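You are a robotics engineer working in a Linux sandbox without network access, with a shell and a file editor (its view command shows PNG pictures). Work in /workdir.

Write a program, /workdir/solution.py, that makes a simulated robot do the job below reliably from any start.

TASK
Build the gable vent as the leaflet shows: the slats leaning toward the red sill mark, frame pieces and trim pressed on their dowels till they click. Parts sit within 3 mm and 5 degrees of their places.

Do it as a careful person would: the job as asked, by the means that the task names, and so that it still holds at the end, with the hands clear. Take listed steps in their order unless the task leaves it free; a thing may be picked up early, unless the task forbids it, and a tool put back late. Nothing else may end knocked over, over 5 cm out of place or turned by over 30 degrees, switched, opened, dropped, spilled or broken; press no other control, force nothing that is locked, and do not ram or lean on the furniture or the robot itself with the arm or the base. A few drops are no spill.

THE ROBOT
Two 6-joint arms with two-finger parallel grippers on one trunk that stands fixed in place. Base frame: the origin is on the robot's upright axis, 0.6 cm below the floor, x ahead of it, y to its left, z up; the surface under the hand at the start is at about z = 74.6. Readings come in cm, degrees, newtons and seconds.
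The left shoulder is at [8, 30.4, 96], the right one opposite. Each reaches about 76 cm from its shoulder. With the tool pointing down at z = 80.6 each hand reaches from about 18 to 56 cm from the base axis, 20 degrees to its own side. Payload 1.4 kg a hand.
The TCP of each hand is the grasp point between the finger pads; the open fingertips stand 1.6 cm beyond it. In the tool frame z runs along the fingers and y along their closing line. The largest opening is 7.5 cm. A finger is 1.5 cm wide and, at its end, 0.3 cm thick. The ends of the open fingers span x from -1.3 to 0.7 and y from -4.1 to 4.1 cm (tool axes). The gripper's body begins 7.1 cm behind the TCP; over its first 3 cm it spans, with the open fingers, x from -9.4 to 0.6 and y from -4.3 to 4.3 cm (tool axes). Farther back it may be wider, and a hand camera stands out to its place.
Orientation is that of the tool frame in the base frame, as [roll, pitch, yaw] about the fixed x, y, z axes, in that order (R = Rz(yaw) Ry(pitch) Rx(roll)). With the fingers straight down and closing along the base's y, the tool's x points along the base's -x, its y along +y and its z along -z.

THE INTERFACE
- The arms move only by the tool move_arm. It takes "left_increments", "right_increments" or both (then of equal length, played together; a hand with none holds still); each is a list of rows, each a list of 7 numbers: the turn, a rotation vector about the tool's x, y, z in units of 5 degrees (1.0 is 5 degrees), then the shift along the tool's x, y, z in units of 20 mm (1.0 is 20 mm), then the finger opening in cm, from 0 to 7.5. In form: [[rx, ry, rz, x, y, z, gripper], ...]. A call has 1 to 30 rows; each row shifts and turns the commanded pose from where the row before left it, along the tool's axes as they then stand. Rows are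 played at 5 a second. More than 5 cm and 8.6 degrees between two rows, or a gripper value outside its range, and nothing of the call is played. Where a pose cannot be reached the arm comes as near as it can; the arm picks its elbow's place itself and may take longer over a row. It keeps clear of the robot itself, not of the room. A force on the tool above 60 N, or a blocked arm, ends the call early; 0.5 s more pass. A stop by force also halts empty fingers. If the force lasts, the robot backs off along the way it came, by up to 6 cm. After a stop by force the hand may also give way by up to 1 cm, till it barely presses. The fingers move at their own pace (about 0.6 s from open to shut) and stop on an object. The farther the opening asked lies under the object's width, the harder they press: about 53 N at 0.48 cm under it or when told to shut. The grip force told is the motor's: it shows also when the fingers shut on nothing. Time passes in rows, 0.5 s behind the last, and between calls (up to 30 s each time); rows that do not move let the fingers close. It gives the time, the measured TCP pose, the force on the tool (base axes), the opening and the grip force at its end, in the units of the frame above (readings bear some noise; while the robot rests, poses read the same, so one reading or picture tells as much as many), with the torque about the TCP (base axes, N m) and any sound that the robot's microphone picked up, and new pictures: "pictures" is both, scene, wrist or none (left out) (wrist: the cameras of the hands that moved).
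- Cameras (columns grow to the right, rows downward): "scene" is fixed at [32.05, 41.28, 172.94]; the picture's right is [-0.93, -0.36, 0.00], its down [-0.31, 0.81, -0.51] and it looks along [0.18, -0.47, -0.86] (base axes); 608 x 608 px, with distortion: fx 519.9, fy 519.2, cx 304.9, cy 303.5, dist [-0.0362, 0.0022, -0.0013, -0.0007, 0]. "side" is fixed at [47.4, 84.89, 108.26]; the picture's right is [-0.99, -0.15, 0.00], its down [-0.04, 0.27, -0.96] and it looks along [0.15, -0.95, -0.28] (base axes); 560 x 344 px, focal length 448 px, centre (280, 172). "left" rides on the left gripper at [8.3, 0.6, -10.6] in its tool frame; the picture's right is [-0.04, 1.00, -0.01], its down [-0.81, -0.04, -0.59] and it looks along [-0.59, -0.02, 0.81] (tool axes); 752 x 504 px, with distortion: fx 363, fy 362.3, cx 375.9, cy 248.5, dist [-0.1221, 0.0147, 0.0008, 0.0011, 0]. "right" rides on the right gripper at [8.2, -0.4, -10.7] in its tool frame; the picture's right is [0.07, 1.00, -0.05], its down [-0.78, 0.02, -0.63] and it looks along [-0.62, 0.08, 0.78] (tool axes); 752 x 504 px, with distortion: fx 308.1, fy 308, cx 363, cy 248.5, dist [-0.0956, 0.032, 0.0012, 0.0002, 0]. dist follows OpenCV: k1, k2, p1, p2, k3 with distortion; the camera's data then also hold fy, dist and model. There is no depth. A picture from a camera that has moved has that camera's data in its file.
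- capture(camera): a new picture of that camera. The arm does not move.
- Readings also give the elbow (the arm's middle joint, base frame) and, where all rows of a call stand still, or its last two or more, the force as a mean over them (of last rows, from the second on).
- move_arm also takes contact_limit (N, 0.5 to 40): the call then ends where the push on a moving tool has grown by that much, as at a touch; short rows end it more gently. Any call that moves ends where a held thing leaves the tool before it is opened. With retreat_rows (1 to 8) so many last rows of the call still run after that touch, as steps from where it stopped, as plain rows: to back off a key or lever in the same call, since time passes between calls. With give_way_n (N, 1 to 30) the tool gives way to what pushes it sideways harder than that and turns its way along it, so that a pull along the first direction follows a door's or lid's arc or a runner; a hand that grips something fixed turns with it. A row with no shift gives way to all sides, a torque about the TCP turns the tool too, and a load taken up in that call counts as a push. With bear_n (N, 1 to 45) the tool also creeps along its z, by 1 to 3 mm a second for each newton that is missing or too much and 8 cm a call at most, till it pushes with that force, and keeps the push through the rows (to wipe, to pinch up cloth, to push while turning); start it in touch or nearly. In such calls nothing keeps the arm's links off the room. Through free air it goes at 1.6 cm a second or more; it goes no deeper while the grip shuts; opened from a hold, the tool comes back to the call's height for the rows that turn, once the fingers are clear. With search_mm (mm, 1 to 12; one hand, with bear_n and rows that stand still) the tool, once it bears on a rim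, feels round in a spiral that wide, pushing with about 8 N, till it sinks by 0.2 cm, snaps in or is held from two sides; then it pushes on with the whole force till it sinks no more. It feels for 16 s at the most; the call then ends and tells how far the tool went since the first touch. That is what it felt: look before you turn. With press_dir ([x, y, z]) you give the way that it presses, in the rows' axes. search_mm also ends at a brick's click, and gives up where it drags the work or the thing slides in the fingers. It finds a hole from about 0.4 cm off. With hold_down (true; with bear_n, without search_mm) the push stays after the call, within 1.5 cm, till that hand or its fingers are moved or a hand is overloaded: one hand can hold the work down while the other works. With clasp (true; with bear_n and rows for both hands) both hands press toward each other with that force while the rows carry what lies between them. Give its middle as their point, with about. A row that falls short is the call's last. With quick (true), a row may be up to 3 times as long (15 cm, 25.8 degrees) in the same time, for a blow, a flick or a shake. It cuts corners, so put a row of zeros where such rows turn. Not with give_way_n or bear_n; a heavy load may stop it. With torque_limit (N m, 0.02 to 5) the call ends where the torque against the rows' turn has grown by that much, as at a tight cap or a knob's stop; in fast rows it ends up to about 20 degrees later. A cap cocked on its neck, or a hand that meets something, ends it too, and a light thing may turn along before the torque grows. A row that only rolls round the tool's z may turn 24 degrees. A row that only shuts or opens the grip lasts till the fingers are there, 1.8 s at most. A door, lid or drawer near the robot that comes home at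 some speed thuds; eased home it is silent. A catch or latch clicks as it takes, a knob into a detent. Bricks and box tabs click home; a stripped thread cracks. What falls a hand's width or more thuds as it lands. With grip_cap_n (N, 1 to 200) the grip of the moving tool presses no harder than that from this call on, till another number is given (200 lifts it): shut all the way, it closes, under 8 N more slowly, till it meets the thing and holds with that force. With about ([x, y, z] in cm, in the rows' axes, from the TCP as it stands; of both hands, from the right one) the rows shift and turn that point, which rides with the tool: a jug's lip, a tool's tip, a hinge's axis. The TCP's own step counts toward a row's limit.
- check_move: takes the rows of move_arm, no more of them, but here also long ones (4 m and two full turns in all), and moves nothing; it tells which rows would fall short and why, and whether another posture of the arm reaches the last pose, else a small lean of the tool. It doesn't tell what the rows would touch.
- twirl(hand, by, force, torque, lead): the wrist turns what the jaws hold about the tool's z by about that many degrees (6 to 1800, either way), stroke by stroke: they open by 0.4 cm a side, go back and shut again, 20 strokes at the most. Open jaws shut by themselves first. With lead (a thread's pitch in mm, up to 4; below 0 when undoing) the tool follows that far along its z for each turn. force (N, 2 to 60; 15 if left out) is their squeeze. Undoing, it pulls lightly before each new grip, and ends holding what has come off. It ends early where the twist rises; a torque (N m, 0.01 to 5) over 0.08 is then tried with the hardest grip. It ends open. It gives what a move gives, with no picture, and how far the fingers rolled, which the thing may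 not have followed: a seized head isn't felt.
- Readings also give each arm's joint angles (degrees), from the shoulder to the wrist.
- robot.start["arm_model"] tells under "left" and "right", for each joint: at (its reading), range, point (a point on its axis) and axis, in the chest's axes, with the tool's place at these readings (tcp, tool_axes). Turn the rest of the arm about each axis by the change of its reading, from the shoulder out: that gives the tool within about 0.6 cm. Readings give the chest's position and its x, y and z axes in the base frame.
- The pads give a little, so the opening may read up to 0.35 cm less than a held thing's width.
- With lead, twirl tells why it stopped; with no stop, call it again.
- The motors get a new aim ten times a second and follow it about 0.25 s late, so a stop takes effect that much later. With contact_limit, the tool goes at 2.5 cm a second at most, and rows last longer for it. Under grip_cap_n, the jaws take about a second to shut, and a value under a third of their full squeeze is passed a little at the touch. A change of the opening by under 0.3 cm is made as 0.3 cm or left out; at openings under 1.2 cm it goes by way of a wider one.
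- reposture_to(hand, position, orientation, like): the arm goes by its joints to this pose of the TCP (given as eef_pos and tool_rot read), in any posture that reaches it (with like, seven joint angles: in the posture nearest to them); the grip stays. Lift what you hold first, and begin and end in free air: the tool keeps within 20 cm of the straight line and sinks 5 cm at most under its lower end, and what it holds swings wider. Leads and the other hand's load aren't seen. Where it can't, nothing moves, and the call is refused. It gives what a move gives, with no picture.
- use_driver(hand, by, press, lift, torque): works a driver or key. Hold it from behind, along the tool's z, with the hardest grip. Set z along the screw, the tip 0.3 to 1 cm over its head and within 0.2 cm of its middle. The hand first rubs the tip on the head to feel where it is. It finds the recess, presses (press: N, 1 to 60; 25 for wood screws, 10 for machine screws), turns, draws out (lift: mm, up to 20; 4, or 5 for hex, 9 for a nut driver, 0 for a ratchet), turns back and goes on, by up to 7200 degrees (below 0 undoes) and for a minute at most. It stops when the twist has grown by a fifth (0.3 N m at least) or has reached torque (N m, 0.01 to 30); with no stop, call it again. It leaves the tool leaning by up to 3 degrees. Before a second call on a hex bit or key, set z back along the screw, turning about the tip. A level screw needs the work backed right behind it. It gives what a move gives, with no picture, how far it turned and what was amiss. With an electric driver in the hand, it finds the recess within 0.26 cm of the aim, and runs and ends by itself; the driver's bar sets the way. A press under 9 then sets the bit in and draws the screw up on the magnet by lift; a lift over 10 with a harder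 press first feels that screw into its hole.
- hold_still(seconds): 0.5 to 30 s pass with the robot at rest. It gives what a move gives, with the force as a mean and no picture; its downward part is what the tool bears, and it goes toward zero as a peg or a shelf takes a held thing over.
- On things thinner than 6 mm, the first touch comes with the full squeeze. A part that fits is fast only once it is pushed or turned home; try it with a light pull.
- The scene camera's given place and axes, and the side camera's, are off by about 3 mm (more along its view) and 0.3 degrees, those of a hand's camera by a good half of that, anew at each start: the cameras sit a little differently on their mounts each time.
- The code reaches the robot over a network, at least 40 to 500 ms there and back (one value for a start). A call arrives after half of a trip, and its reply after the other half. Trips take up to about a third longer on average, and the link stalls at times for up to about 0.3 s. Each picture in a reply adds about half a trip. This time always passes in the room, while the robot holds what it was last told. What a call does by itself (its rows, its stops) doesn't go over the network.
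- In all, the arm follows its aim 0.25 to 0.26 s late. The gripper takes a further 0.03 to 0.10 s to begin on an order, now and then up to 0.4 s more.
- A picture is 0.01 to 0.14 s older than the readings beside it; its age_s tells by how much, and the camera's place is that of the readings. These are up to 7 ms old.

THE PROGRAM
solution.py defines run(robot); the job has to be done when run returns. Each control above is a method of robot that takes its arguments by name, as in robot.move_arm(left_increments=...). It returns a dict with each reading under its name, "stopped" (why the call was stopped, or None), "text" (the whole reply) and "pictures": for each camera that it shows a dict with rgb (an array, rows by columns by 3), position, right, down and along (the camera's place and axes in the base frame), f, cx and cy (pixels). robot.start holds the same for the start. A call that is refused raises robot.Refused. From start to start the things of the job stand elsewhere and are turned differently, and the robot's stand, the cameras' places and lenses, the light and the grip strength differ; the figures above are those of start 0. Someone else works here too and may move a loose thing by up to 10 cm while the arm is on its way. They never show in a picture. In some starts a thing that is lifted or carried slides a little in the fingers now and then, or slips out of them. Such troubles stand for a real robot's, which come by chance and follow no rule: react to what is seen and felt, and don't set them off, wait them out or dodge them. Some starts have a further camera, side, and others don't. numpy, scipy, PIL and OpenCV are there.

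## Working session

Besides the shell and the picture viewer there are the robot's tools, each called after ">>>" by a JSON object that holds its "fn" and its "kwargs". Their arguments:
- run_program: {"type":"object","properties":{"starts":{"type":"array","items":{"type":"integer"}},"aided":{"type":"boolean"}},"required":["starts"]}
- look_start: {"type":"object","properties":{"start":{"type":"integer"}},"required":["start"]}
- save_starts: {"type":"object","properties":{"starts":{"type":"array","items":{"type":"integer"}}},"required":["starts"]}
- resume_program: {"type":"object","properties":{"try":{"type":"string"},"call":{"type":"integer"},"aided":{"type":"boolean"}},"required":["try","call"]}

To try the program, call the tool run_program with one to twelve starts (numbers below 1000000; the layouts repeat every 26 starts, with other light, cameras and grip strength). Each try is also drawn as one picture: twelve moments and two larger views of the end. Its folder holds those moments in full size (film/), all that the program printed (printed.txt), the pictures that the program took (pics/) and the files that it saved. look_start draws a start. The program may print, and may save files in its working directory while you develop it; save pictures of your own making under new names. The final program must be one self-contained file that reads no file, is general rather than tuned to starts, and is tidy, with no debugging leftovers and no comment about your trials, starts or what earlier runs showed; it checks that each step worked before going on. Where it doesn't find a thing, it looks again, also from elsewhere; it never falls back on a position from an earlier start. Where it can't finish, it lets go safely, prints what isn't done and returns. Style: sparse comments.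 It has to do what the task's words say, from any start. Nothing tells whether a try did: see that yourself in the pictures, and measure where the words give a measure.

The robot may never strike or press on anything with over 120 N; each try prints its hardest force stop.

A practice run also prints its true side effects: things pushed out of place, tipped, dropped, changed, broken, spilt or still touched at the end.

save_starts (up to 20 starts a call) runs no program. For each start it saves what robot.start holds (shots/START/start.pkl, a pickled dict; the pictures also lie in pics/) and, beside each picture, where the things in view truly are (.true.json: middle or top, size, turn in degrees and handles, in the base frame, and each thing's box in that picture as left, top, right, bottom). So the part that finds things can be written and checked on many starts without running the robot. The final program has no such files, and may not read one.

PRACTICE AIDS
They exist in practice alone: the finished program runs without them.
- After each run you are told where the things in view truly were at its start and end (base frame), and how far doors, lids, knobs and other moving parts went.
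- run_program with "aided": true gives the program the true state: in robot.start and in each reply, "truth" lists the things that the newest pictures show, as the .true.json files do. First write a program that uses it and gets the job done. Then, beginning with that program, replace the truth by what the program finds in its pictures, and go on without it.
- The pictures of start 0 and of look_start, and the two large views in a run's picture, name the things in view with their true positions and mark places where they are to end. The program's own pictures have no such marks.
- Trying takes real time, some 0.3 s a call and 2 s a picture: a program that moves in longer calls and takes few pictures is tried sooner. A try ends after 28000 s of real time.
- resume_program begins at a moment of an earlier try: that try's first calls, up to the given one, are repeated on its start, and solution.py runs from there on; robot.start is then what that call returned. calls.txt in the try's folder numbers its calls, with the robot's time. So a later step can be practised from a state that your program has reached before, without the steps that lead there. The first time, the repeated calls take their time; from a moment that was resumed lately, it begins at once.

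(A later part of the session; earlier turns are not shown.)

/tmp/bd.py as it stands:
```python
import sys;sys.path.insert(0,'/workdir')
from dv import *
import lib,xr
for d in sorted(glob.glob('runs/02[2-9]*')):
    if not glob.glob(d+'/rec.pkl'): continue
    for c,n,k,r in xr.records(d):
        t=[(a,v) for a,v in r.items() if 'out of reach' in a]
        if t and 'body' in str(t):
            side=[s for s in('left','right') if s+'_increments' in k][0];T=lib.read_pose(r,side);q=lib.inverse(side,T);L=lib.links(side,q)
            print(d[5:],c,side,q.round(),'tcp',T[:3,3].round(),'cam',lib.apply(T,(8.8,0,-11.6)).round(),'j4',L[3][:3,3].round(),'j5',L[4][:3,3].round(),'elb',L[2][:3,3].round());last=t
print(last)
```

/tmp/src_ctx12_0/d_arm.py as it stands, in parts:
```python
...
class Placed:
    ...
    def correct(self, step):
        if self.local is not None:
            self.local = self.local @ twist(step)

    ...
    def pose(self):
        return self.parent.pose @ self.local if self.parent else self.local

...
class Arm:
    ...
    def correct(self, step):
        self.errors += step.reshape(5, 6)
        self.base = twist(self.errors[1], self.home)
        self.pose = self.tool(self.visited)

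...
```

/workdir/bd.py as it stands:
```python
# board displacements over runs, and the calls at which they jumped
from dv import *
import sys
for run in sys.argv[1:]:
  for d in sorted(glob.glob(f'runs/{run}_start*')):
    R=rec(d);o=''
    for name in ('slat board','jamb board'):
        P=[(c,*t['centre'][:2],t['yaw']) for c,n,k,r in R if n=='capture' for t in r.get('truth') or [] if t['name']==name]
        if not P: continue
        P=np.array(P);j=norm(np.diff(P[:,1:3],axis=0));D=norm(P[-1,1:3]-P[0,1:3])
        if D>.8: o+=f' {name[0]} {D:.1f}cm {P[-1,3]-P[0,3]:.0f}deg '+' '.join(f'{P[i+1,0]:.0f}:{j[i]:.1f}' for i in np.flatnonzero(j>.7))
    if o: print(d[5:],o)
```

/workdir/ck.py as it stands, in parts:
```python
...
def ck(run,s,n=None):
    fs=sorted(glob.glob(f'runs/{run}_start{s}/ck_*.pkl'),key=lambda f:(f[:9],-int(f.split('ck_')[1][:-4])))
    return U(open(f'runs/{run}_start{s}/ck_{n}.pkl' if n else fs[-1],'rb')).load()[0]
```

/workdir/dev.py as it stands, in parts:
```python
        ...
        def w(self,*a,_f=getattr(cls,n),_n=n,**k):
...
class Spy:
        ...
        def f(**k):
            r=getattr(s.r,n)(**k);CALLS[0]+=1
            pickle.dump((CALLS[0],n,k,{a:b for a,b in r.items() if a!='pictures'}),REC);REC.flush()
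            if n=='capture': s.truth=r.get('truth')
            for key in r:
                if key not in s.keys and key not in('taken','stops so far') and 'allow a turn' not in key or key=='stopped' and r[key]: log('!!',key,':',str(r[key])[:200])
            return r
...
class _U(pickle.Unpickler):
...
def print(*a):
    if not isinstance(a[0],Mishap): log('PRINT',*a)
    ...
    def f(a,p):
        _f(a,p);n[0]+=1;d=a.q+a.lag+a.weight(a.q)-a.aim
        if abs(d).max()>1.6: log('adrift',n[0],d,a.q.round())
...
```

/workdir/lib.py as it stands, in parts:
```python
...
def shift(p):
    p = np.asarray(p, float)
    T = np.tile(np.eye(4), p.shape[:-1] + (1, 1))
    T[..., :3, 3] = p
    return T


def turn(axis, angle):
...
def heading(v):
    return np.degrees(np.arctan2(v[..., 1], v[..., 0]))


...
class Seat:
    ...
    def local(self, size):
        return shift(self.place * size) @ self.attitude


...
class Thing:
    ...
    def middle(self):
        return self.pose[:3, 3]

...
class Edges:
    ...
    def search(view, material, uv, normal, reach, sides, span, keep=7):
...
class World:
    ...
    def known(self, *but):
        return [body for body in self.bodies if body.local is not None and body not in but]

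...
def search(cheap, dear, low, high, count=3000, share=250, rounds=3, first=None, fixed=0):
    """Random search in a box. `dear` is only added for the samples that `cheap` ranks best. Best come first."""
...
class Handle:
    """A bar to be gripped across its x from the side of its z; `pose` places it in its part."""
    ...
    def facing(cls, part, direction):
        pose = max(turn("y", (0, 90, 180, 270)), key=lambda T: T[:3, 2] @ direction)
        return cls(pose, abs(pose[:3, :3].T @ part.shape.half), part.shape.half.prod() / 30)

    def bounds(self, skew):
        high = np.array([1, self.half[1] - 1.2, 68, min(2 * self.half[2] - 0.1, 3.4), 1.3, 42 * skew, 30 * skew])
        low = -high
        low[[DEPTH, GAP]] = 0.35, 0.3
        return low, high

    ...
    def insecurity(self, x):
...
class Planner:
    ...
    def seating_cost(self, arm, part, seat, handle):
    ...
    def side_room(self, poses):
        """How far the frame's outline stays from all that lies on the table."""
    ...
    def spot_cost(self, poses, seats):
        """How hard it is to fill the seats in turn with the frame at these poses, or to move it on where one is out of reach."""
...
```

>>> {"fn": "run_program", "kwargs": {"starts": [160,162,171,157,161,168,174,178,181,159], "aided": true}}

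```text
start 160: the program ran to its end; ended at 1635 s after 893 calls; force stops 0; side effects: none; picture: runs/040_start160/film.png
truly, at the start (base frame, cm): screened back frame middle [64.6, -2.6, 76.1], turned 172.0 degrees; cedar slat middle [34.1, -28.3, 78.4], turned 90.0 degrees; cedar slat middle [37.7, -28.3, 78.4], turned 90.0 degrees; cedar slat middle [41.4, -28.3, 78.4], turned 90.0 degrees; cedar slat middle [43.5, -30.5, 78.4], turned 91.0 degrees; cedar slat middle [48.6, -28.2, 78.4], turned 90.0 degrees; left jamb middle [52.4, 25.3, 78.7], turned 91.0 degrees; right jamb middle [52.8, 18.5, 78.7], turned 81.0 degrees; frame rail middle [33.2, -44.8, 76.8], turned 67.0 degrees; frame rail middle [65.3, -25.0, 76.5], turned 1.0 degrees; long trim middle [60.5, 42.5, 76.4], turned 60.0 degrees; long trim middle [54.8, 31.3, 76.6], turned 90.0 degrees; short trim middle [44.7, -44.4, 76.6], turned 177.0 degrees; short trim middle [65.9, -41.1, 76.3], turned -12.0 degrees; slat board middle [47.3, -32.8, 77.4], turned -90.0 degrees; jamb board middle [55.0, 27.8, 77.4], turned -95.0 degrees
truly, at the end (base frame, cm): screened back frame middle [41.3, -1.5, 76.1], turned 170.0 degrees; cedar slat middle [40.6, -5.5, 78.4], turned -10.0 degrees; cedar slat middle [41.3, -1.5, 78.4], turned 170.0 degrees; cedar slat middle [42.7, 6.6, 78.4], turned 170.0 degrees; cedar slat middle [41.9, 2.6, 78.4], turned 170.0 degrees; cedar slat middle [39.9, -9.6, 78.4], turned -10.0 degrees; left jamb middle [49.4, -2.8, 79.0], turned 171.0 degrees; right jamb middle [33.2, -0.1, 79.0], turned 170.0 degrees; frame rail middle [39.3, -13.2, 79.0], turned 170.0 degrees; frame rail middle [43.3, 10.3, 79.0], turned 170.0 degrees; long trim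 middle [49.7, -2.9, 81.7], turned -9.0 degrees; long trim middle [33.0, 0.0, 81.7], turned -10.0 degrees; short trim middle [39.3, -13.2, 81.7], turned 170.0 degrees; short trim middle [43.3, 10.3, 81.7], turned -10.0 degrees; slat board middle [47.3, -32.8, 77.4], turned -90.0 degrees

start 162: the program ran to its end; ended at 4961 s after 2213 calls; force stops 0; side effects: none; picture: runs/040_start162/film.png
truly, at the start (base frame, cm): screened back frame middle [53.4, 0.6, 75.9], turned 95.0 degrees; cedar slat middle [35.4, -26.5, 78.3], turned 97.0 degrees; cedar slat middle [39.1, -26.0, 78.3], turned 97.0 degrees; cedar slat middle [42.9, -25.5, 78.3], turned 97.0 degrees; cedar slat middle [46.6, -25.1, 78.3], turned 97.0 degrees; cedar slat middle [50.4, -24.6, 78.3], turned 97.0 degrees; left jamb middle [42.7, 18.1, 78.7], turned -93.0 degrees; right jamb middle [43.2, 23.5, 78.7], turned -85.0 degrees; frame rail middle [54.6, -25.4, 78.7], turned -81.0 degrees; frame rail middle [58.2, -23.2, 78.7], turned 104.0 degrees; long trim middle [42.5, 40.4, 76.5], turned 94.0 degrees; long trim middle [42.3, 32.0, 76.5], turned -87.0 degrees; short trim middle [51.8, -41.5, 76.5], turned -20.0 degrees; short trim middle [66.8, -34.9, 76.4], turned -7.0 degrees; jamb board middle [43.8, 29.7, 77.2], turned -86.0 degrees; slat board middle [49.6, -29.5, 77.2], turned -83.0 degrees
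truly, at the end (base frame, cm): screened back frame middle [36.9, 0.9, 75.9], turned 94.0 degrees; cedar slat middle [28.3, 0.3, 78.4], turned 94.0 degrees; cedar slat middle [32.6, 0.7, 78.4], turned 94.0 degrees; cedar slat middle [36.8, 0.9, 78.4], turned 94.0 degrees; cedar slat middle [43.2, 51.7, 77.4], turned -35.0 degrees; cedar slat middle [41.1, 1.4, 78.4], turned 94.0 degrees; left jamb middle [37.5, -7.6, 79.0], turned 94.0 degrees; right jamb middle [36.2, 9.5, 79.0], turned 95.0 degrees; frame rail middle [24.4, 0.0, 79.0], turned -86.0 degrees; frame rail middle [49.3, 1.9, 79.0], turned -86.0 degrees; long trim middle [42.5, 40.4, 76.5], turned 94.0 degrees; long trim middle [42.3, 32.0, 76.5], turned -87.0 degrees; short trim middle [51.8, -41.5, 76.5], turned -20.0 degrees; short trim middle [66.8, -34.9, 76.4], turned -7.0 degrees; jamb board middle [43.8, 29.7, 77.2], turned -86.0 degrees

start 171: the program ran to its end; ended at 2283 s after 1121 calls; force stops 0; side effects: none; picture: runs/040_start171/film.png
truly, at the start (base frame, cm): screened back frame middle [61.4, -8.8, 75.8], turned 179.0 degrees; cedar slat middle [41.0, -36.1, 78.2], turned 92.0 degrees; cedar slat middle [44.8, -36.0, 78.2], turned 92.0 degrees; cedar slat middle [48.5, -35.9, 78.2], turned 92.0 degrees; cedar slat middle [52.2, -37.7, 78.2], turned 91.0 degrees; cedar slat middle [56.0, -35.7, 78.2], turned 92.0 degrees; left jamb middle [49.4, 12.5, 78.6], turned -89.0 degrees; right jamb middle [50.1, 20.4, 78.6], turned 96.0 degrees; frame rail middle [61.4, -33.9, 78.6], turned 102.0 degrees; frame rail middle [69.0, -33.8, 78.6], turned -104.0 degrees; long trim middle [58.7, 37.5, 76.4], turned -68.0 degrees; long trim middle [47.1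, 27.2, 76.4], turned -93.0 degrees; short trim middle [48.1, -49.9, 76.4], turned 179.0 degrees; short trim middle [71.5, -49.1, 76.3], turned 162.0 degrees; jamb board middle [51.5, 24.8, 77.2], turned -90.0 degrees; slat board middle [54.7, -40.5, 77.2], turned -89.0 degrees
truly, at the end (base frame, cm): screened back frame middle [43.8, -10.2, 75.8], turned 178.0 degrees; cedar slat middle [43.5, -18.6, 78.2], turned 178.0 degrees; cedar slat middle [43.7, -14.4, 78.3], turned 178.0 degrees; cedar slat middle [43.8, -10.1, 78.3], turned 178.0 degrees; cedar slat middle [44.1, -5.9, 78.3], turned 178.0 degrees; cedar slat middle [44.2, -1.7, 78.2], turned 178.0 degrees; left jamb middle [52.2, -10.5, 78.9], turned 178.0 degrees; right jamb middle [35.4, -9.8, 78.9], turned 178.0 degrees; frame rail middle [43.3, -22.4, 78.9], turned -2.0 degrees; frame rail middle [44.3, 2.1, 78.9], turned 178.0 degrees; long trim middle [52.5, -10.5, 81.6], turned 178.0 degrees; long trim middle [35.1, -9.8, 81.6], turned 178.0 degrees; short trim middle [43.3, -22.4, 81.6], turned 178.0 degrees; short trim middle [44.3, 2.1, 81.6], turned -2.0 degrees

start 157: the program ran to its end; ended at 1551 s after 814 calls; force stops 0; side effects: none; picture: runs/040_start157/film.png
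truly, at the start (base frame, cm): screened back frame middle [56.8, 0.7, 75.0], turned -88.0 degrees; cedar slat middle [38.3, -25.8, 77.4], turned 82.0 degrees; cedar slat middle [41.7, -27.2, 77.4], turned 82.0 degrees; cedar slat middle [45.3, -27.7, 77.4], turned 82.0 degrees; cedar slat middle [48.9, -28.3, 77.4], turned 82.0 degrees; cedar slat middle [51.2, -28.5, 77.4], turned 82.0 degrees; left jamb middle [43.3, 27.5, 77.7], turned 96.0 degrees; right jamb middle [41.7, 19.3, 77.7], turned 107.0 degrees; frame rail middle [57.5, -30.7, 77.7], turned 93.0 degrees; frame rail middle [67.0, -26.5, 75.8], turned 37.0 degrees; long trim middle [48.8, 42.8, 75.6], turned -74.0 degrees; long trim middle [45.0, 34.5, 75.6], turned 99.0 degrees; short trim middle [40.4, -42.6, 75.6], turned -157.0 degrees; short trim middle [67.8, -38.3, 75.2], turned 73.0 degrees; jamb board middle [46.6, 32.3, 76.3], turned -73.0 degrees; slat board middle [50.5, -33.2, 76.3], turned -98.0 degrees
truly, at the end (base frame, cm): screened back frame middle [41.1, 0.0, 75.0], turned 8.0 degrees; cedar slat middle [39.9, 8.1, 77.4], turned 8.0 degrees; cedar slat middle [40.6, 4.1, 77.4], turned 8.0 degrees; cedar slat middle [41.0, 0.0, 77.4], turned 8.0 degrees; cedar slat middle [41.8, -4.1, 77.4], turned -172.0 degrees; cedar slat middle [42.3, -8.2, 77.4], turned -172.0 degrees; left jamb middle [33.0, -1.2, 78.0], turned 8.0 degrees; right jamb middle [49.3, 1.1, 78.0], turned 8.0 degrees; frame rail middle [39.4, 11.8, 78.0], turned -172.0 degrees; frame rail middle [42.8, -11.9, 78.0], turned -172.0 degrees; long trim middle [49.6, 1.2, 80.7], turned -172.0 degrees; long trim middle [32.7, -1.3, 80.7], turned 8.0 degrees; short trim middle [39.4, 11.8, 80.7], turned -172.0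 degrees; short trim middle [42.8, -11.9, 80.7], turned -172.0 degrees; jamb board middle [46.6, 32.3, 76.3], turned -73.0 degrees; slat board middle [50.6, -33.1, 76.3], turned -98.0 degrees

start 161: the program ran to its end; ended at 1386 s after 825 calls; force stops 0; side effects: none; picture: runs/040_start161/film.png
truly, at the start (base frame, cm): screened back frame middle [59.4, -7.3, 75.7], turned -79.0 degrees; cedar slat middle [37.6, -29.0, 78.1], turned 73.0 degrees; cedar slat middle [41.1, -30.0, 78.1], turned 73.0 degrees; cedar slat middle [44.6, -31.1, 78.1], turned 73.0 degrees; cedar slat middle [48.1, -32.1, 78.1], turned 73.0 degrees; cedar slat middle [51.6, -33.2, 78.1], turned 73.0 degrees; left jamb middle [50.6, 13.8, 78.4], turned 88.0 degrees; right jamb middle [47.6, 21.2, 78.4], turned -103.0 degrees; frame rail middle [55.0, -33.0, 78.4], turned 73.0 degrees; frame rail middle [65.4, -26.2, 76.2], turned -146.0 degrees; long trim middle [51.9, 34.9, 76.3], turned 75.0 degrees; long trim middle [50.4, 28.8, 76.3], turned 80.0 degrees; short trim middle [43.2, -47.8, 76.3], turned 148.0 degrees; short trim middle [56.2, -49.3, 76.3], turned -49.0 degrees; jamb board middle [50.3, 25.3, 77.0], turned -100.0 degrees; slat board middle [49.0, -37.2, 77.0], turned -107.0 degrees
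truly, at the end (base frame, cm): screened back frame middle [45.0, -5.4, 75.7], turned -116.0 degrees; cedar slat middle [52.4, -9.0, 78.1], turned 64.0 degrees; cedar slat middle [48.7, -7.2, 78.1], turned 64.0 degrees; cedar slat middle [45.0, -5.3, 78.1], turned 64.0 degrees; cedar slat middle [41.3, -3.6, 78.1], turned 64.0 degrees; cedar slat middle [37.5, -1.8, 78.1], turned -116.0 degrees; left jamb middle [48.5, 2.1, 78.7], turned -116.0 degrees; right jamb middle [41.4, -12.9, 78.7], turned -116.0 degrees; frame rail middle [55.8, -10.6, 78.7], turned 64.0 degrees; frame rail middle [34.1, -0.2, 78.7], turned 64.0 degrees; long trim middle [41.2, -13.1, 81.4], turned 64.0 degrees; long trim middle [48.7, 2.3, 81.4], turned 64.0 degrees; short trim middle [55.8, -10.6, 81.4], turned -115.0 degrees; short trim middle [34.1, -0.2, 81.4], turned 64.0 degrees; slat board middle [49.0, -37.2, 77.0], turned -107.0 degrees; jamb board middle [50.3, 25.3, 77.0], turned -100.0 degrees

start 168: the program ran to its end; ended at 1584 s after 850 calls; force stops 0; side effects: none; picture: runs/040_start168/film.png
truly, at the start (base frame, cm): screened back frame middle [57.0, 0.3, 74.5], turned -81.0 degrees; cedar slat middle [29.7, -25.8, 76.9], turned 90.0 degrees; cedar slat middle [33.3, -25.8, 76.9], turned 90.0 degrees; cedar slat middle [37.0, -25.8, 76.9], turned 90.0 degrees; cedar slat middle [40.7, -25.9, 76.9], turned 90.0 degrees; cedar slat middle [44.3, -25.9, 76.9], turned 90.0 degrees; left jamb middle [51.2, 25.2, 77.2], turned 87.0 degrees; right jamb middle [44.5, 19.6, 77.2], turned 93.0 degrees; frame rail middle [60.4, -23.2, 75.1], turned 14.0 degrees; frame rail middle [56.6, -16.3, 74.9], turned -179.0 degrees; long trim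 middle [46.9, 40.4, 75.0], turned 93.0 degrees; long trim middle [46.5, 31.6, 75.0], turned -85.0 degrees; short trim middle [34.7, -42.8, 75.0], turned -154.0 degrees; short trim middle [47.5, -41.1, 75.0], turned 42.0 degrees; slat board middle [42.9, -30.5, 75.8], turned -91.0 degrees; jamb board middle [51.9, 28.8, 75.8], turned -93.0 degrees
truly, at the end (base frame, cm): screened back frame middle [40.7, -0.7, 74.5], turned -82.0 degrees; cedar slat middle [49.0, 0.5, 76.9], turned 98.0 degrees; cedar slat middle [44.8, -0.1, 76.9], turned 98.0 degrees; cedar slat middle [40.7, -0.7, 76.9], turned 98.0 degrees; cedar slat middle [36.6, -1.4, 76.9], turned 98.0 degrees; cedar slat middle [32.5, -2.0, 76.9], turned -82.0 degrees; left jamb middle [39.6, 7.5, 77.5], turned -82.0 degrees; right jamb middle [41.9, -9.0, 77.5], turned -82.0 degrees; frame rail middle [52.7, 1.0, 77.5], turned 98.0 degrees; frame rail middle [28.8, -2.4, 77.5], turned 98.0 degrees; long trim middle [41.9, -9.2, 80.2], turned -82.0 degrees; long trim middle [39.5, 7.8, 80.2], turned -82.0 degrees; short trim middle [52.7, 1.0, 80.2], turned 98.0 degrees; short trim middle [28.8, -2.4, 80.2], turned 98.0 degrees; slat board middle [42.9, -30.5, 75.8], turned -91.0 degrees

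start 174: the program ran to its end; ended at 1546 s after 786 calls; force stops 0; side effects: none; picture: runs/040_start174/film.png
truly, at the start (base frame, cm): screened back frame middle [53.1, 2.8, 75.6], turned -98.0 degrees; cedar slat middle [34.5, -24.4, 78.0], turned 94.0 degrees; cedar slat middle [38.2, -24.2, 78.0], turned 94.0 degrees; cedar slat middle [42.0, -23.9, 78.0], turned 94.0 degrees; cedar slat middle [45.8, -23.7, 78.0], turned 94.0 degrees; cedar slat middle [49.6, -23.4, 78.0], turned 94.0 degrees; left jamb middle [43.6, 24.8, 78.4], turned 90.0 degrees; right jamb middle [44.4, 29.1, 78.4], turned 87.0 degrees; frame rail middle [54.5, -25.1, 78.4], turned 83.0 degrees; frame rail middle [61.0, -23.1, 78.4], turned 92.0 degrees; long trim middle [46.1, 44.6, 76.1], turned 83.0 degrees; long trim middle [44.7, 36.6, 76.1], turned 85.0 degrees; short trim middle [47.7, -40.0, 76.1], turned -2.0 degrees; short trim middle [60.3, -39.0, 76.1], turned 78.0 degrees; jamb board middle [45.4, 33.9, 76.9], turned -97.0 degrees; slat board middle [48.5, -28.3, 76.9], turned -86.0 degrees
truly, at the end (base frame, cm): screened back frame middle [41.5, 1.5, 75.6], turned -69.0 degrees; cedar slat middle [49.6, 4.4, 78.0], turned 111.0 degrees; cedar slat middle [45.5, 3.1, 78.0], turned 111.0 degrees; cedar slat middle [41.5, 1.5, 78.0], turned -69.0 degrees; cedar slat middle [37.5, 0.0, 78.0], turned -69.0 degrees; cedar slat middle [33.6, -1.7, 78.0], turned -69.0 degrees; left jamb middle [38.5, 9.5, 78.7], turned -69.0 degrees; right jamb middle [44.6, -6.6, 78.7], turned -69.0 degrees; frame rail middle [53.2, 5.9, 78.7], turned 111.0 degrees; frame rail middle [29.9, -3.0, 78.7], turned -69.0 degrees; long trim middle [44.7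, -6.8, 81.4], turned -69.0 degrees; long trim middle [38.4, 9.8, 81.4], turned 111.0 degrees; short trim middle [29.9, -3.0, 81.4], turned 111.0 degrees; short trim middle [53.2, 5.9, 81.4], turned 111.0 degrees; jamb board middle [45.4, 33.9, 76.9], turned -97.0 degrees; slat board middle [48.5, -28.3, 76.9], turned -86.0 degrees

start 178: the program ran to its end; ended at 1434 s after 774 calls; force stops 0; side effects: none; picture: runs/040_start178/film.png
truly, at the start (base frame, cm): screened back frame middle [53.9, -1.0, 75.3], turned -91.0 degrees; cedar slat middle [26.9, -27.1, 77.7], turned 87.0 degrees; cedar slat middle [30.7, -27.3, 77.7], turned 87.0 degrees; cedar slat middle [34.4, -27.5, 77.7], turned 87.0 degrees; cedar slat middle [38.1, -27.8, 77.7], turned 87.0 degrees; cedar slat middle [41.8, -28.0, 77.7], turned 87.0 degrees; left jamb middle [46.1, 23.4, 78.1], turned 84.0 degrees; right jamb middle [44.7, 17.7, 78.1], turned 83.0 degrees; frame rail middle [46.4, -28.9, 78.1], turned 96.0 degrees; frame rail middle [55.3, -23.1, 76.1], turned -145.0 degrees; long trim middle [42.9, 39.8, 75.9], turned 80.0 degrees; long trim middle [46.2, 29.7, 75.9], turned 85.0 degrees; short trim middle [30.0, -40.8, 75.9], turned -22.0 degrees; short trim middle [57.6, -39.1, 75.5], turned -99.0 degrees; jamb board middle [46.5, 27.9, 76.7], turned -97.0 degrees; slat board middle [40.2, -32.6, 76.7], turned -93.0 degrees
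truly, at the end (base frame, cm): screened back frame middle [42.0, -2.2, 75.3], turned -112.0 degrees; cedar slat middle [49.8, -5.3, 77.8], turned 68.0 degrees; cedar slat middle [45.9, -3.8, 77.8], turned 68.0 degrees; cedar slat middle [42.0, -2.1, 77.8], turned 68.0 degrees; cedar slat middle [38.0, -0.7, 77.8], turned 68.0 degrees; cedar slat middle [34.1, 0.9, 77.8], turned -112.0 degrees; left jamb middle [45.2, 5.6, 78.4], turned -112.0 degrees; right jamb middle [38.8, -10.0, 78.4], turned -112.0 degrees; frame rail middle [53.3, -6.8, 78.4], turned 68.0 degrees; frame rail middle [30.6, 2.4, 78.4], turned 68.0 degrees; long trim middle [45.3, 5.9, 81.1], turned 68.0 degrees; long trim middle [38.6, -10.3, 81.1], turned 68.0 degrees; short trim middle [53.3, -6.8, 81.1], turned 68.0 degrees; short trim middle [30.6, 2.4, 81.1], turned -112.0 degrees; slat board middle [40.1, -32.6, 76.7], turned -93.0 degrees

start 181: the program ran to its end; ended at 1494 s after 808 calls; force stops 0; side effects: none; picture: runs/040_start181/film.png
truly, at the start (base frame, cm): screened back frame middle [52.2, -3.2, 74.7], turned -99.0 degrees; cedar slat middle [22.6, -31.4, 77.0], turned 90.0 degrees; cedar slat middle [26.3, -31.4, 77.0], turned 90.0 degrees; cedar slat middle [29.9, -31.4, 77.0], turned 90.0 degrees; cedar slat middle [33.5, -31.3, 77.0], turned 90.0 degrees; cedar slat middle [37.2, -31.3, 77.0], turned 90.0 degrees; left jamb middle [41.0, 25.0, 77.4], turned 97.0 degrees; right jamb middle [43.5, 13.7, 77.1], turned -78.0 degrees; frame rail middle [41.5, -33.1, 77.4], turned 78.0 degrees; frame rail middle [53.9, -25.2, 75.2], turned 33.0 degrees; long trim middle [39.9, 39.9, 75.2], turned 94.0 degrees; long trim middle [39.6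, 31.9, 75.2], turned 93.0 degrees; short trim middle [29.0, -48.5, 75.2], turned -41.0 degrees; short trim middle [54.3, -45.9, 74.9], turned 46.0 degrees; slat board middle [35.9, -35.9, 76.0], turned -90.0 degrees; jamb board middle [39.6, 29.5, 76.0], turned -95.0 degrees
truly, at the end (base frame, cm): screened back frame middle [41.2, -6.2, 74.7], turned -84.0 degrees; cedar slat middle [33.1, -7.0, 77.0], turned 96.0 degrees; cedar slat middle [37.2, -6.5, 77.0], turned -84.0 degrees; cedar slat middle [41.3, -6.1, 77.0], turned -84.0 degrees; cedar slat middle [45.4, -5.6, 77.0], turned -84.0 degrees; cedar slat middle [49.5, -5.2, 77.0], turned -84.0 degrees; left jamb middle [40.4, 2.0, 77.7], turned -84.0 degrees; right jamb middle [42.1, -14.4, 77.7], turned -84.0 degrees; frame rail middle [53.2, -4.9, 77.7], turned -84.0 degrees; frame rail middle [29.3, -7.4, 77.7], turned 96.0 degrees; long trim middle [40.3, 2.3, 80.3], turned 96.0 degrees; long trim middle [42.2, -14.6, 80.3], turned -84.0 degrees; short trim middle [29.3, -7.4, 80.3], turned 96.0 degrees; short trim middle [53.2, -4.9, 80.3], turned 96.0 degrees; slat board middle [35.8, -35.9, 76.0], turned -90.0 degrees; jamb board middle [39.6, 29.5, 76.0], turned -95.0 degrees

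start 159: the program ran to its end; ended at 1433 s after 813 calls; force stops 0; side effects: none; picture: runs/040_start159/film.png
truly, at the start (base frame, cm): screened back frame middle [52.2, -11.6, 75.1], turned -169.0 degrees; cedar slat middle [32.8, -38.2, 77.3], turned 96.0 degrees; cedar slat middle [36.3, -37.8, 77.3], turned 96.0 degrees; cedar slat middle [39.8, -37.5, 77.3], turned 96.0 degrees; cedar slat middle [43.3, -37.1, 77.3], turned 96.0 degrees; cedar slat middle [46.7, -36.7, 77.3], turned 96.0 degrees; left jamb middle [29.5, 11.0, 75.9], turned -96.0 degrees; right jamb middle [48.2, 13.9, 75.9], turned -110.0 degrees; frame rail middle [50.6, -37.2, 77.6], turned 103.0 degrees; frame rail middle [54.8, -37.6, 77.6], turned -75.0 degrees; long trim middle [50.8, 32.5, 75.6], turned 82.0 degrees; long trim middle [46.4, 25.3, 75.6], turned 81.0 degrees; short trim middle [36.3, -53.6, 75.6], turned 113.0 degrees; short trim middle [53.9, -50.4, 75.6], turned -173.0 degrees; jamb board middle [45.7, 23.3, 76.3], turned -95.0 degrees; slat board middle [45.9, -41.3, 76.3], turned -84.0 degrees
truly, at the end (base frame, cm): screened back frame middle [43.3, -9.2, 75.1], turned -30.0 degrees; cedar slat middle [47.3, -2.3, 77.3], turned 150.0 degrees; cedar slat middle [45.4, -5.7, 77.3], turned 150.0 degrees; cedar slat middle [43.3, -9.2, 77.3], turned 150.0 degrees; cedar slat middle [41.4, -12.6, 77.3], turned 150.0 degrees; cedar slat middle [39.4, -16.1, 77.3], turned -30.0 degrees; left jamb middle [36.4, -5.2, 77.9], turned -30.0 degrees; right jamb middle [50.2, -13.1, 77.9], turned -30.0 degrees; frame rail middle [37.6, -19.2, 77.9], turned 150.0 degrees; frame rail middle [49.0, 0.9, 77.9], turned -30.0 degrees; long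 trim middle [50.4, -13.2, 80.5], turned -30.0 degrees; long trim middle [36.2, -5.1, 80.5], turned 150.0 degrees; short trim middle [49.0, 0.9, 80.5], turned -30.0 degrees; short trim middle [37.6, -19.2, 80.5], turned 150.0 degrees; slat board middle [45.9, -41.3, 76.3], turned -84.0 degrees
```

```bash
cd /workdir && ls -d runs/04* && python3 bd.py 040
```

```text
runs/040_start157
runs/040_start159
runs/040_start160
runs/040_start161
runs/040_start162
runs/040_start168
runs/040_start171
runs/040_start174
runs/040_start178
runs/040_start181
040_start171  s 3.9cm -4deg 271:3.7
```

```bash
cd /workdir && for d in runs/040_*; do echo "== $d"; grep -a PRINT $d/log.txt | cut -c1-110 | head -40; done
```

```text
== runs/040_start157
814 PRINT The vent is built.
== runs/040_start159
813 PRINT The vent is built.
== runs/040_start160
893 PRINT The vent is built.
== runs/040_start161
825 PRINT The vent is built.
== runs/040_start162
2212 PRINT Stopping: no way to hand the slat over
2213 PRINT Not done: slat 1, left trim, right trim, head trim, sill trim
== runs/040_start168
850 PRINT The vent is built.
== runs/040_start171
1121 PRINT The vent is built.
== runs/040_start174
786 PRINT The vent is built.
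== runs/040_start178
774 PRINT The vent is built.
== runs/040_start181
808 PRINT The vent is built.
```

```bash
cd /workdir && cat lb; ./lb 040 162 110 | cut -c1-220
```

```text
#!/bin/bash
# brief log of the newest run: seats, mishaps
n=${1:-$(ls /workdir/runs | tail -1 | cut -c1-3)}
for d in /workdir/runs/${n}_start${2:-*}; do python3 - $d ${3:-9} <<'P'
import sys,re
o='== '+sys.argv[1].split('/')[-1];n=0;lim=int(sys.argv[2])
for l in open(sys.argv[1]+'/log.txt'):
    w=l.split()
    if len(w)<2: continue
    if w[1]=='CHECKPOINT': o+=f' {w[0]}:'+''.join(x[:2] for x in w[2:])
    elif w[1]=='FRAME': o+='('+w[2]+')'
    elif w[1]=='offs': o+='.'
    elif w[1]=='close_on': o+='<'+l.split('G(')[1][0]+l.split(' c')[-1].split('.')[0]
    elif w[1]=='press': o+='p'
    elif w[1]=='TRACE': o+='T' if w[2]=='True' else 't'
    elif w[1]=='found': o+='f'
    elif w[1]=='set_down': o+='v'
    elif w[1]=='END': o+=f' END{w[0]}'
    elif 'heard' in l: o+='!' if 'snap' in l else '['+l.split(':',1)[1].strip()+']'
    elif w[1]=='!!' and ('out of reach' in l or 'stop' in l): pass
    elif w[1] in('MISHAP','PRINT','CRASH','!!') or not w[0].isdigit() or 'NONE' in l:
        n+=1;o+=' BUILT' if 'is built' in l else '\n  '+' '.join(w).replace('MISHAP ','')[-150:]+' |' if n<lim or w[1]!='MISHAP' else 'M'
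print(o)
P
done
== 040_start162 40:su<r5<r4(40,2,95)<r11.!. 104:rija<r18
  110 the right jamb isn't where it should be |(40,2,95)<l20<r12...p! 208:hera<r4...p! 263:sira<r20<l10...p! 342:sl5<l10.. 382:sl4<l12.. 426:sl3<r18<l13.. 486:sl2<r26t<l21v
  523 no way to hand the slat over |f(40,2,95)<r27<l22<r23<l23v
  618 no way to hand the slat over |f(40,2,95)<l27<r22v
  674 no way to hand the slat over |f(40,2,95)<l25<r20<l27<r22v
  771 no way to hand the slat over |f(40,2,95)<r27<l21<r26<l22v
  864 no way to hand the slat over |f(40,2,95)<l27<r21v
  919 no way to hand the slat over |f(40,2,95)<l27<r21v
  976 no way to hand the slat over |f(40,2,95)<r27<l22v
  1031 no way to hand the slat over |f(40,2,95)<l27<r21v
  1088 no way to hand the slat over |f(40,2,95)<l25<r20<l26<r22v
  1186 no way to hand the slat over |f(40,2,95)<r27<l21<r25<l22v
  1284 no way to hand the slat over |f(40,2,95)<l28<r22<l26.. 1380:sl1<l2(37,1,94)<l28<r28v
  1462 no way to hand the slat over |f(37,1,95)<r28v
  1496 no way to hand the slat over |f(37,1,95)<r28<l25v
  1555 no way to hand the slat over |f(37,1,95)<l28v
  1590 no way to hand the slat over |f(37,1,95)<l28<r28v
  1644 no way to hand the slat over |f(37,1,95)<r28v
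  1680 no way to hand the slat over |f(37,1,95)<r28t<l26v
  1734 no way to hand the slat over |f(37,1,95)<l28<r28v
  1789 no way to hand the slat over |f(37,1,95)<r28v
  1824 no way to hand the slat over |f(37,1,95)<r28<l26v
  1882 no way to hand the slat over |f(37,1,95)<l28<r30v
  1939 no way to hand the slat over |f(37,1,95)<r28<l27v
  1996 no way to hand the slat over |f(37,1,95)<l28<r25<l29v
  2066 no way to hand the slat over |f(37,1,95)<l28v
  2100 no way to hand the slat over |f(37,1,95)<l28<r28v
  2155 no way to hand the slat over |f(37,1,95)<r28<l27v
  2212 no way to hand the slat over |
  2212 PRINT Stopping: no way to hand the slat over |
  2213 PRINT Not done: slat 1, left trim, right trim, head trim, sill trim | END2213
```

```bash
cd /workdir && cat ck.py fw.py sd.py | head -120; ls runs/040_start162 runs/040_start162/st | head -50; awk '$1>=1375 && $1<=1465' runs/040_start162/log.txt | grep -av " see \| mv \| adrift" | cut -c1-170 | head -60
```

```text
from dv import *
import lib,sys
class U(pickle.Unpickler):
    def persistent_load(s,n): return getattr(lib,n)
def ck(run,s,n=None):
    fs=sorted(glob.glob(f'runs/{run}_start{s}/ck_*.pkl'),key=lambda f:(f[:9],-int(f.split('ck_')[1][:-4])))
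    return U(open(f'runs/{run}_start{s}/ck_{n}.pkl' if n else fs[-1],'rb')).load()[0]
# per layout: the frame's moves over the whole job
import os;os.environ['OMP_NUM_THREADS']=os.environ['OPENBLAS_NUM_THREADS']='1'
from ck import *
def surveyed(lay,skip=0):
    for d in sorted(glob.glob('runs/0*_start*'))[::-1]:
        if int(d.split('start')[1])%26==lay and os.path.exists(d+'/log.txt'):
            for l in open(d+'/log.txt'):
                if 'CHECKPOINT surveyed' in l and (skip:=skip-1)<0:
                    job=U(open(f'{d}/ck_{int(l.split()[0])}.pkl','rb')).load()[0];job.world.correct((0,0));job.planner=lib.Planner(job.world);return job
def sim(lay):
    job=surveyed(lay%26,lay//26);w,P=job.world,job.planner;f=w.frame;job.seats=lib.leaflet()
    o=f'{lay:2d} ({f.middle[0]:.0f},{f.middle[1]:.0f},{lib.heading(f.pose[:2,0]):.0f})';per=[]
    for k,seat in enumerate(job.seats):
        for _ in range(6 if k==0 or P.spot_cost(f.pose[None],[seat])[0]>40 else 0):
            way=P.frame_way(job.seats[k:],4 if k else .5)
            if len(way)<2: break
            g,way=P.frame_grasp(way)
            if not g: o+=' NOGRASP';break
            D=np.vstack([lib.line(a,b,.3,1) for a,b in zip(way,way[1:])]);T=f.local=way[-1]
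            o+=f' |{k} {g.arm.side[0]}{g.cost:.0f} ({T[0,3]:.0f},{T[1,3]:.0f},{lib.heading(T[:2,0]):.0f}) room {P.side_room(D[:1])[0]:.1f}/{P.side_room(D[min(6,len(D)-1):]).min():.1f}'
        per.append(round(2*P.spot_cost(f.pose[None],[seat])[0]))
        p=next(p for p in w.known() if p.kind==seat.kind and not p.fixed);p.put(w.seat_pose(seat),.1,.1,f);p.fixed=True
    return o+' '+' '.join(map(str,per))
if __name__=='__main__':
    import multiprocessing as mp
    for r in mp.Pool(2).imap(sim,map(int,sys.argv[1:]) if sys.argv[1:] else range(26)): print(r,flush=True)
from ck import *
import zlib,io
def st(run,s,c):
    f=max(x for x in glob.glob(f'runs/{run}_start{s}/st/*.z') if int(x[-6:-2])<=c)
    job,n,a=U(io.BytesIO(zlib.decompress(open(f,'rb').read()))).load();job.planner=lib.Planner(job.world);return job
def why(job):
    w=job.world;arm=[a for a in job.arms.values() if a.held][0];seat=[s for s in job.seats if not s.part][0];p=arm.held;g=inv(p.local)
    c,flip,h=job.planner.seating(arm,seat);T=w.seat_pose(seat)@flip@g;th=w.known(p)
    gaps=w.hand_clearance(T[None],2*p.shape.half[0]+.7,th)[0]
    print(f'cost {c:.1f} reach',job.planner.seatings(arm,p,seat,g[None])[0],'tip',apply(g,[0,0,TIP]),'tilt',np.degrees(np.arccos(-g[2,2])).round(1),[(n,round(x,2)) for n,x in zip(['bounds']+[t.kind for t in th],gaps.tolist()) if x<1.5],'q',arm.solve(T))
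runs/040_start162:
calls.txt
ck_104.pkl
ck_1380.pkl
ck_208.pkl
ck_263.pkl
ck_342.pkl
ck_382.pkl
ck_40.pkl
ck_426.pkl
ck_486.pkl
film
film.png
log.txt
ov
pics
printed.txt
rec.pkl
solution.py
st

runs/040_start162/st:
0041.z
0050.z
0054.z
0063.z
0067.z
0078.z
0084.z
0089.z
0096.z
0101.z
0107.z
0129.z
0136.z
0140.z
0144.z
0154.z
0159.z
0166.z
0181.z
0188.z
0193.z
0198.z
0205.z
0210.z
0217.z
0222.z
0228.z
0235.z
1377  felt [-0.04  0.03 -0.08] [0.01 0.03 0.05]
1377  felt [-0.04  0.03 -0.08] [0.01 0.03 0.05]
1380 truth ([44.2, 1.5, 78.4], 95.0, 36) ([39.9, 1.0, 75.9], 95.0, 0)
1380 CHECKPOINT slat 1
1380 survey 
1410  take_stock 
1410 bring_frame 
1410  frame_grasp  -> G(l c2.1 [-0.6  0.4  2.9  2.2  1.3  0.   0. ])  36.6s
1410  close_on frame@[40  2 75] G(l c2.1 [-0.6  0.4  2.9  2.2  1.3  0.   0. ])
1417   settle 0.07/0.13 in 2
1419   settle 0.03/0.15 in 1
1426 FRAME 37,1,94
1426 fill >slat 1
1426  fetch >slat 1
1426   close_on slat@[43 46 77] G(l c28.9 [ -0.1   5.4 -33.7   3.    1.2   0.    0. ])
1432    settle 0.04/0.13 in 1
1433    settle 0.07/0.15 in 0
1434   lift L G(l c28.9 [ -0.1   5.4 -33.7   3.    1.2   0.    0. ])
1435    came_along L
1435  get_ready L >slat 1
1438   seating 142.5 rel 3.0
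1442   close_on slat@[ 52 -16  92] G(r c28.1 [-0.5  0.8 22.4  1.1  1.   0.   0. ])
1448    settle 0.13/0.13 in 0
1451    settle 0.15/0.15 in 2
1458   seating 75.1 rel 3.0
1458   set_down R
1462   MISHAP no way to hand the slat over
1462 survey 
```

```bash
cd /workdir && cat > /tmp/q.py <<'EOF'
from sd import *
import time
job=ck('040',162,1380);job.world.correct((0,0));P=job.planner=lib.Planner(job.world);w=job.world;f=w.frame
print(w.edge,w.size,w.farthest,[(b.middle.round(1),round(lib.heading(b.pose[:2,0]))) for b in w.boards])
seat=[s for s in job.seats if not s.part][0];part=[p for p in w.known() if p.kind=='slat' and not p.fixed][0]
h=lib.Handle.facing(part,lib.Z);here=f.local.copy()
for x,y,yaw in [(40,1,94),(37,1,94),(35,1,94),(33,1,94),(31,1,94),(40,1,110),(37,1,110),(40,1,120),(37,1,75),(40,1,65)]:
    f.local=lib.shift((x,y,here[2,3]))@lib.turn('z',yaw);o=f'{x},{y},{yaw} room {P.side_room(f.pose[None])[0]:.1f} spot {2*P.spot_cost(f.pose[None],[seat])[0]:.0f}'
    for arm in w.arms.values():
        reach,room=P.seating_cost(arm,part,seat,h)
        xx,c=lib.search(lambda x:h.insecurity(x)+reach(x),room,*h.bounds(0))
        o+=f' | {arm.side[0]} {c[0]:.0f} reach {reach(xx[:1])[0]:.0f} {xx[0,:4].round(1)}'
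    print(o)
EOF
python3 - < /tmp/q.py; sed -n 1,75p src/d_arm.py
```

```text
[ 1.    0.07 25.2 ] 1.063417588901238 75.89674588334262 [(array([ 49.6, -28.9,  75.2]), -83), (array([43.7, 30.2, 75.2]), -86)]
40,1,94 room 3.7 spot 264 | l 75 reach 21 [ 0.6  0.5 67.5  2.3] | r 80 reach 74 [  0.6  -0.9 -24.3   0.8]
37,1,94 room 3.5 spot 5 | l 26 reach 18 [ -0.1  -0.2 -63.3   0.6] | r 76 reach 70 [-0.3  1.1 24.8  1. ]
35,1,94 room 3.4 spot 5 | l 23 reach 14 [ 0.8  0.4 58.3  0.7] | r 80 reach 21 [ 0.5  1.5 67.9  3.4]
33,1,94 room 3.2 spot 7 | l 19 reach 11 [ -0.3  -0.  -52.5   0.8] | r 30 reach 21 [ -0.2  -0.5 -67.7   0.7]
31,1,94 room 3.1 spot 3 | l 17 reach 9 [ -0.9   0.2 -47.2   0.7] | r 26 reach 17 [ -0.8  -0.2 -62.5   0.7]
40,1,110 room 0.4 spot 264 | l 18 reach 10 [ -0.4   0.8 -49.6   0.7] | r 88 reach 82 [-1.   1.9 25.   0.9]
37,1,110 room 0.2 spot 9 | l 15 reach 7 [ 0.2 -0.  43.3  0.7] | r 84 reach 78 [  0.1  -1.  -25.1   0.8]
40,1,120 room -0.9 spot 9 | l 13 reach 6 [ -0.2   0.3 -38.7   0.7] | r 92 reach 85 [-1.   1.1 24.4  0.9]
37,1,75 room 0.4 spot 264 | l 78 reach 72 [-0.9  1.  25.3  1. ] | r 19 reach 11 [ -0.7   0.2 -52.4   0.7]
40,1,65 room -1.1 spot 13 | l 86 reach 80 [  1.   -1.  -25.    1.1] | r 17 reach 9 [ 0.1 -0.3 47.3  0.8]
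# ---------------------------------------------------------------- what is believed


class Belief:
    """One Gaussian over all that is uncertain. Each owner keeps its own mean and takes corrections to it."""

    def __init__(self, size=180):
        self.cov, self.owners, self.spare = np.zeros((size, size)), [], np.eye(size)

    def enrol(self, root, correct):
        rows, self.spare = self.spare[:len(root)], self.spare[len(root):]
        self.owners.append((rows, correct))
        self.renew(rows, root)
        return rows

    def renew(self, rows, root, keep=0.0):
        fade = 1 + (keep - 1) * rows.sum(0)
        self.cov = self.cov * np.outer(fade, fade) + rows.T @ root @ root.T @ rows

    def root(self, J):
        values, vectors = np.linalg.eigh(J @ self.cov @ J.T)
        return vectors * np.sqrt(np.maximum(values, 0))

    def surprise(self, H, z):
        return np.sqrt(z @ np.linalg.solve(H @ self.cov @ H.T + np.eye(len(z)), z))

    def learn(self, measures):
        """Each measure is a function that gives a Jacobian and a residual, both scaled to unit noise."""
        total = np.zeros(len(self.cov))
        for _ in range(2):
            H, z = map(np.concatenate, zip(*(measure() for measure in measures)))
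            gain = np.linalg.solve(H @ self.cov @ H.T + np.eye(len(z)), H @ self.cov).T
            step = gain @ (z + H @ total) - total
            total += step
            for rows, correct in self.owners:
                correct(rows @ step)
        self.cov = self.cov - gain @ H @ self.cov
        self.cov = (self.cov + self.cov.T) / 2


class Placed:
    """Something whose pose is believed. It rides on its parent, if it has one."""

    def __init__(self, belief):
        self.belief, self.parent, self.local = belief, None, None
        self.rows = belief.enrol(np.zeros((6, 6)), self.correct)

    def correct(self, step):
        if self.local is not None:
            self.local = self.local @ twist(step)

    @property
    def pose(self):
        return self.parent.pose @ self.local if self.parent else self.local

    def jacobian(self, pivot):
        own = carry(self.pose, pivot) @ self.rows
        return own + self.parent.jacobian(pivot) if self.parent else own

    def put(self, pose, degrees, cm, parent=None, axes=None):
        self.parent, self.local = parent, inv(parent.pose) @ pose if parent else pose
        self.doubt(degrees, cm, axes, keep=0)

    def forget(self):
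        self.parent = self.local = None

    def doubt(self, degrees, cm, axes=None, keep=1):
        relative = np.eye(4) if axes is None else inv(self.pose) @ axes
        self.belief.renew(self.rows, carry(relative, np.zeros(3)) @ spread(degrees, cm), keep)


class Body(Placed, Thing):
    def __init__(self, belief, kind, shapes):
        super().__init__(belief)
        self.kind, self.shapes, self.fixed, self.right_way_up = kind, shapes, False, 0.0
```

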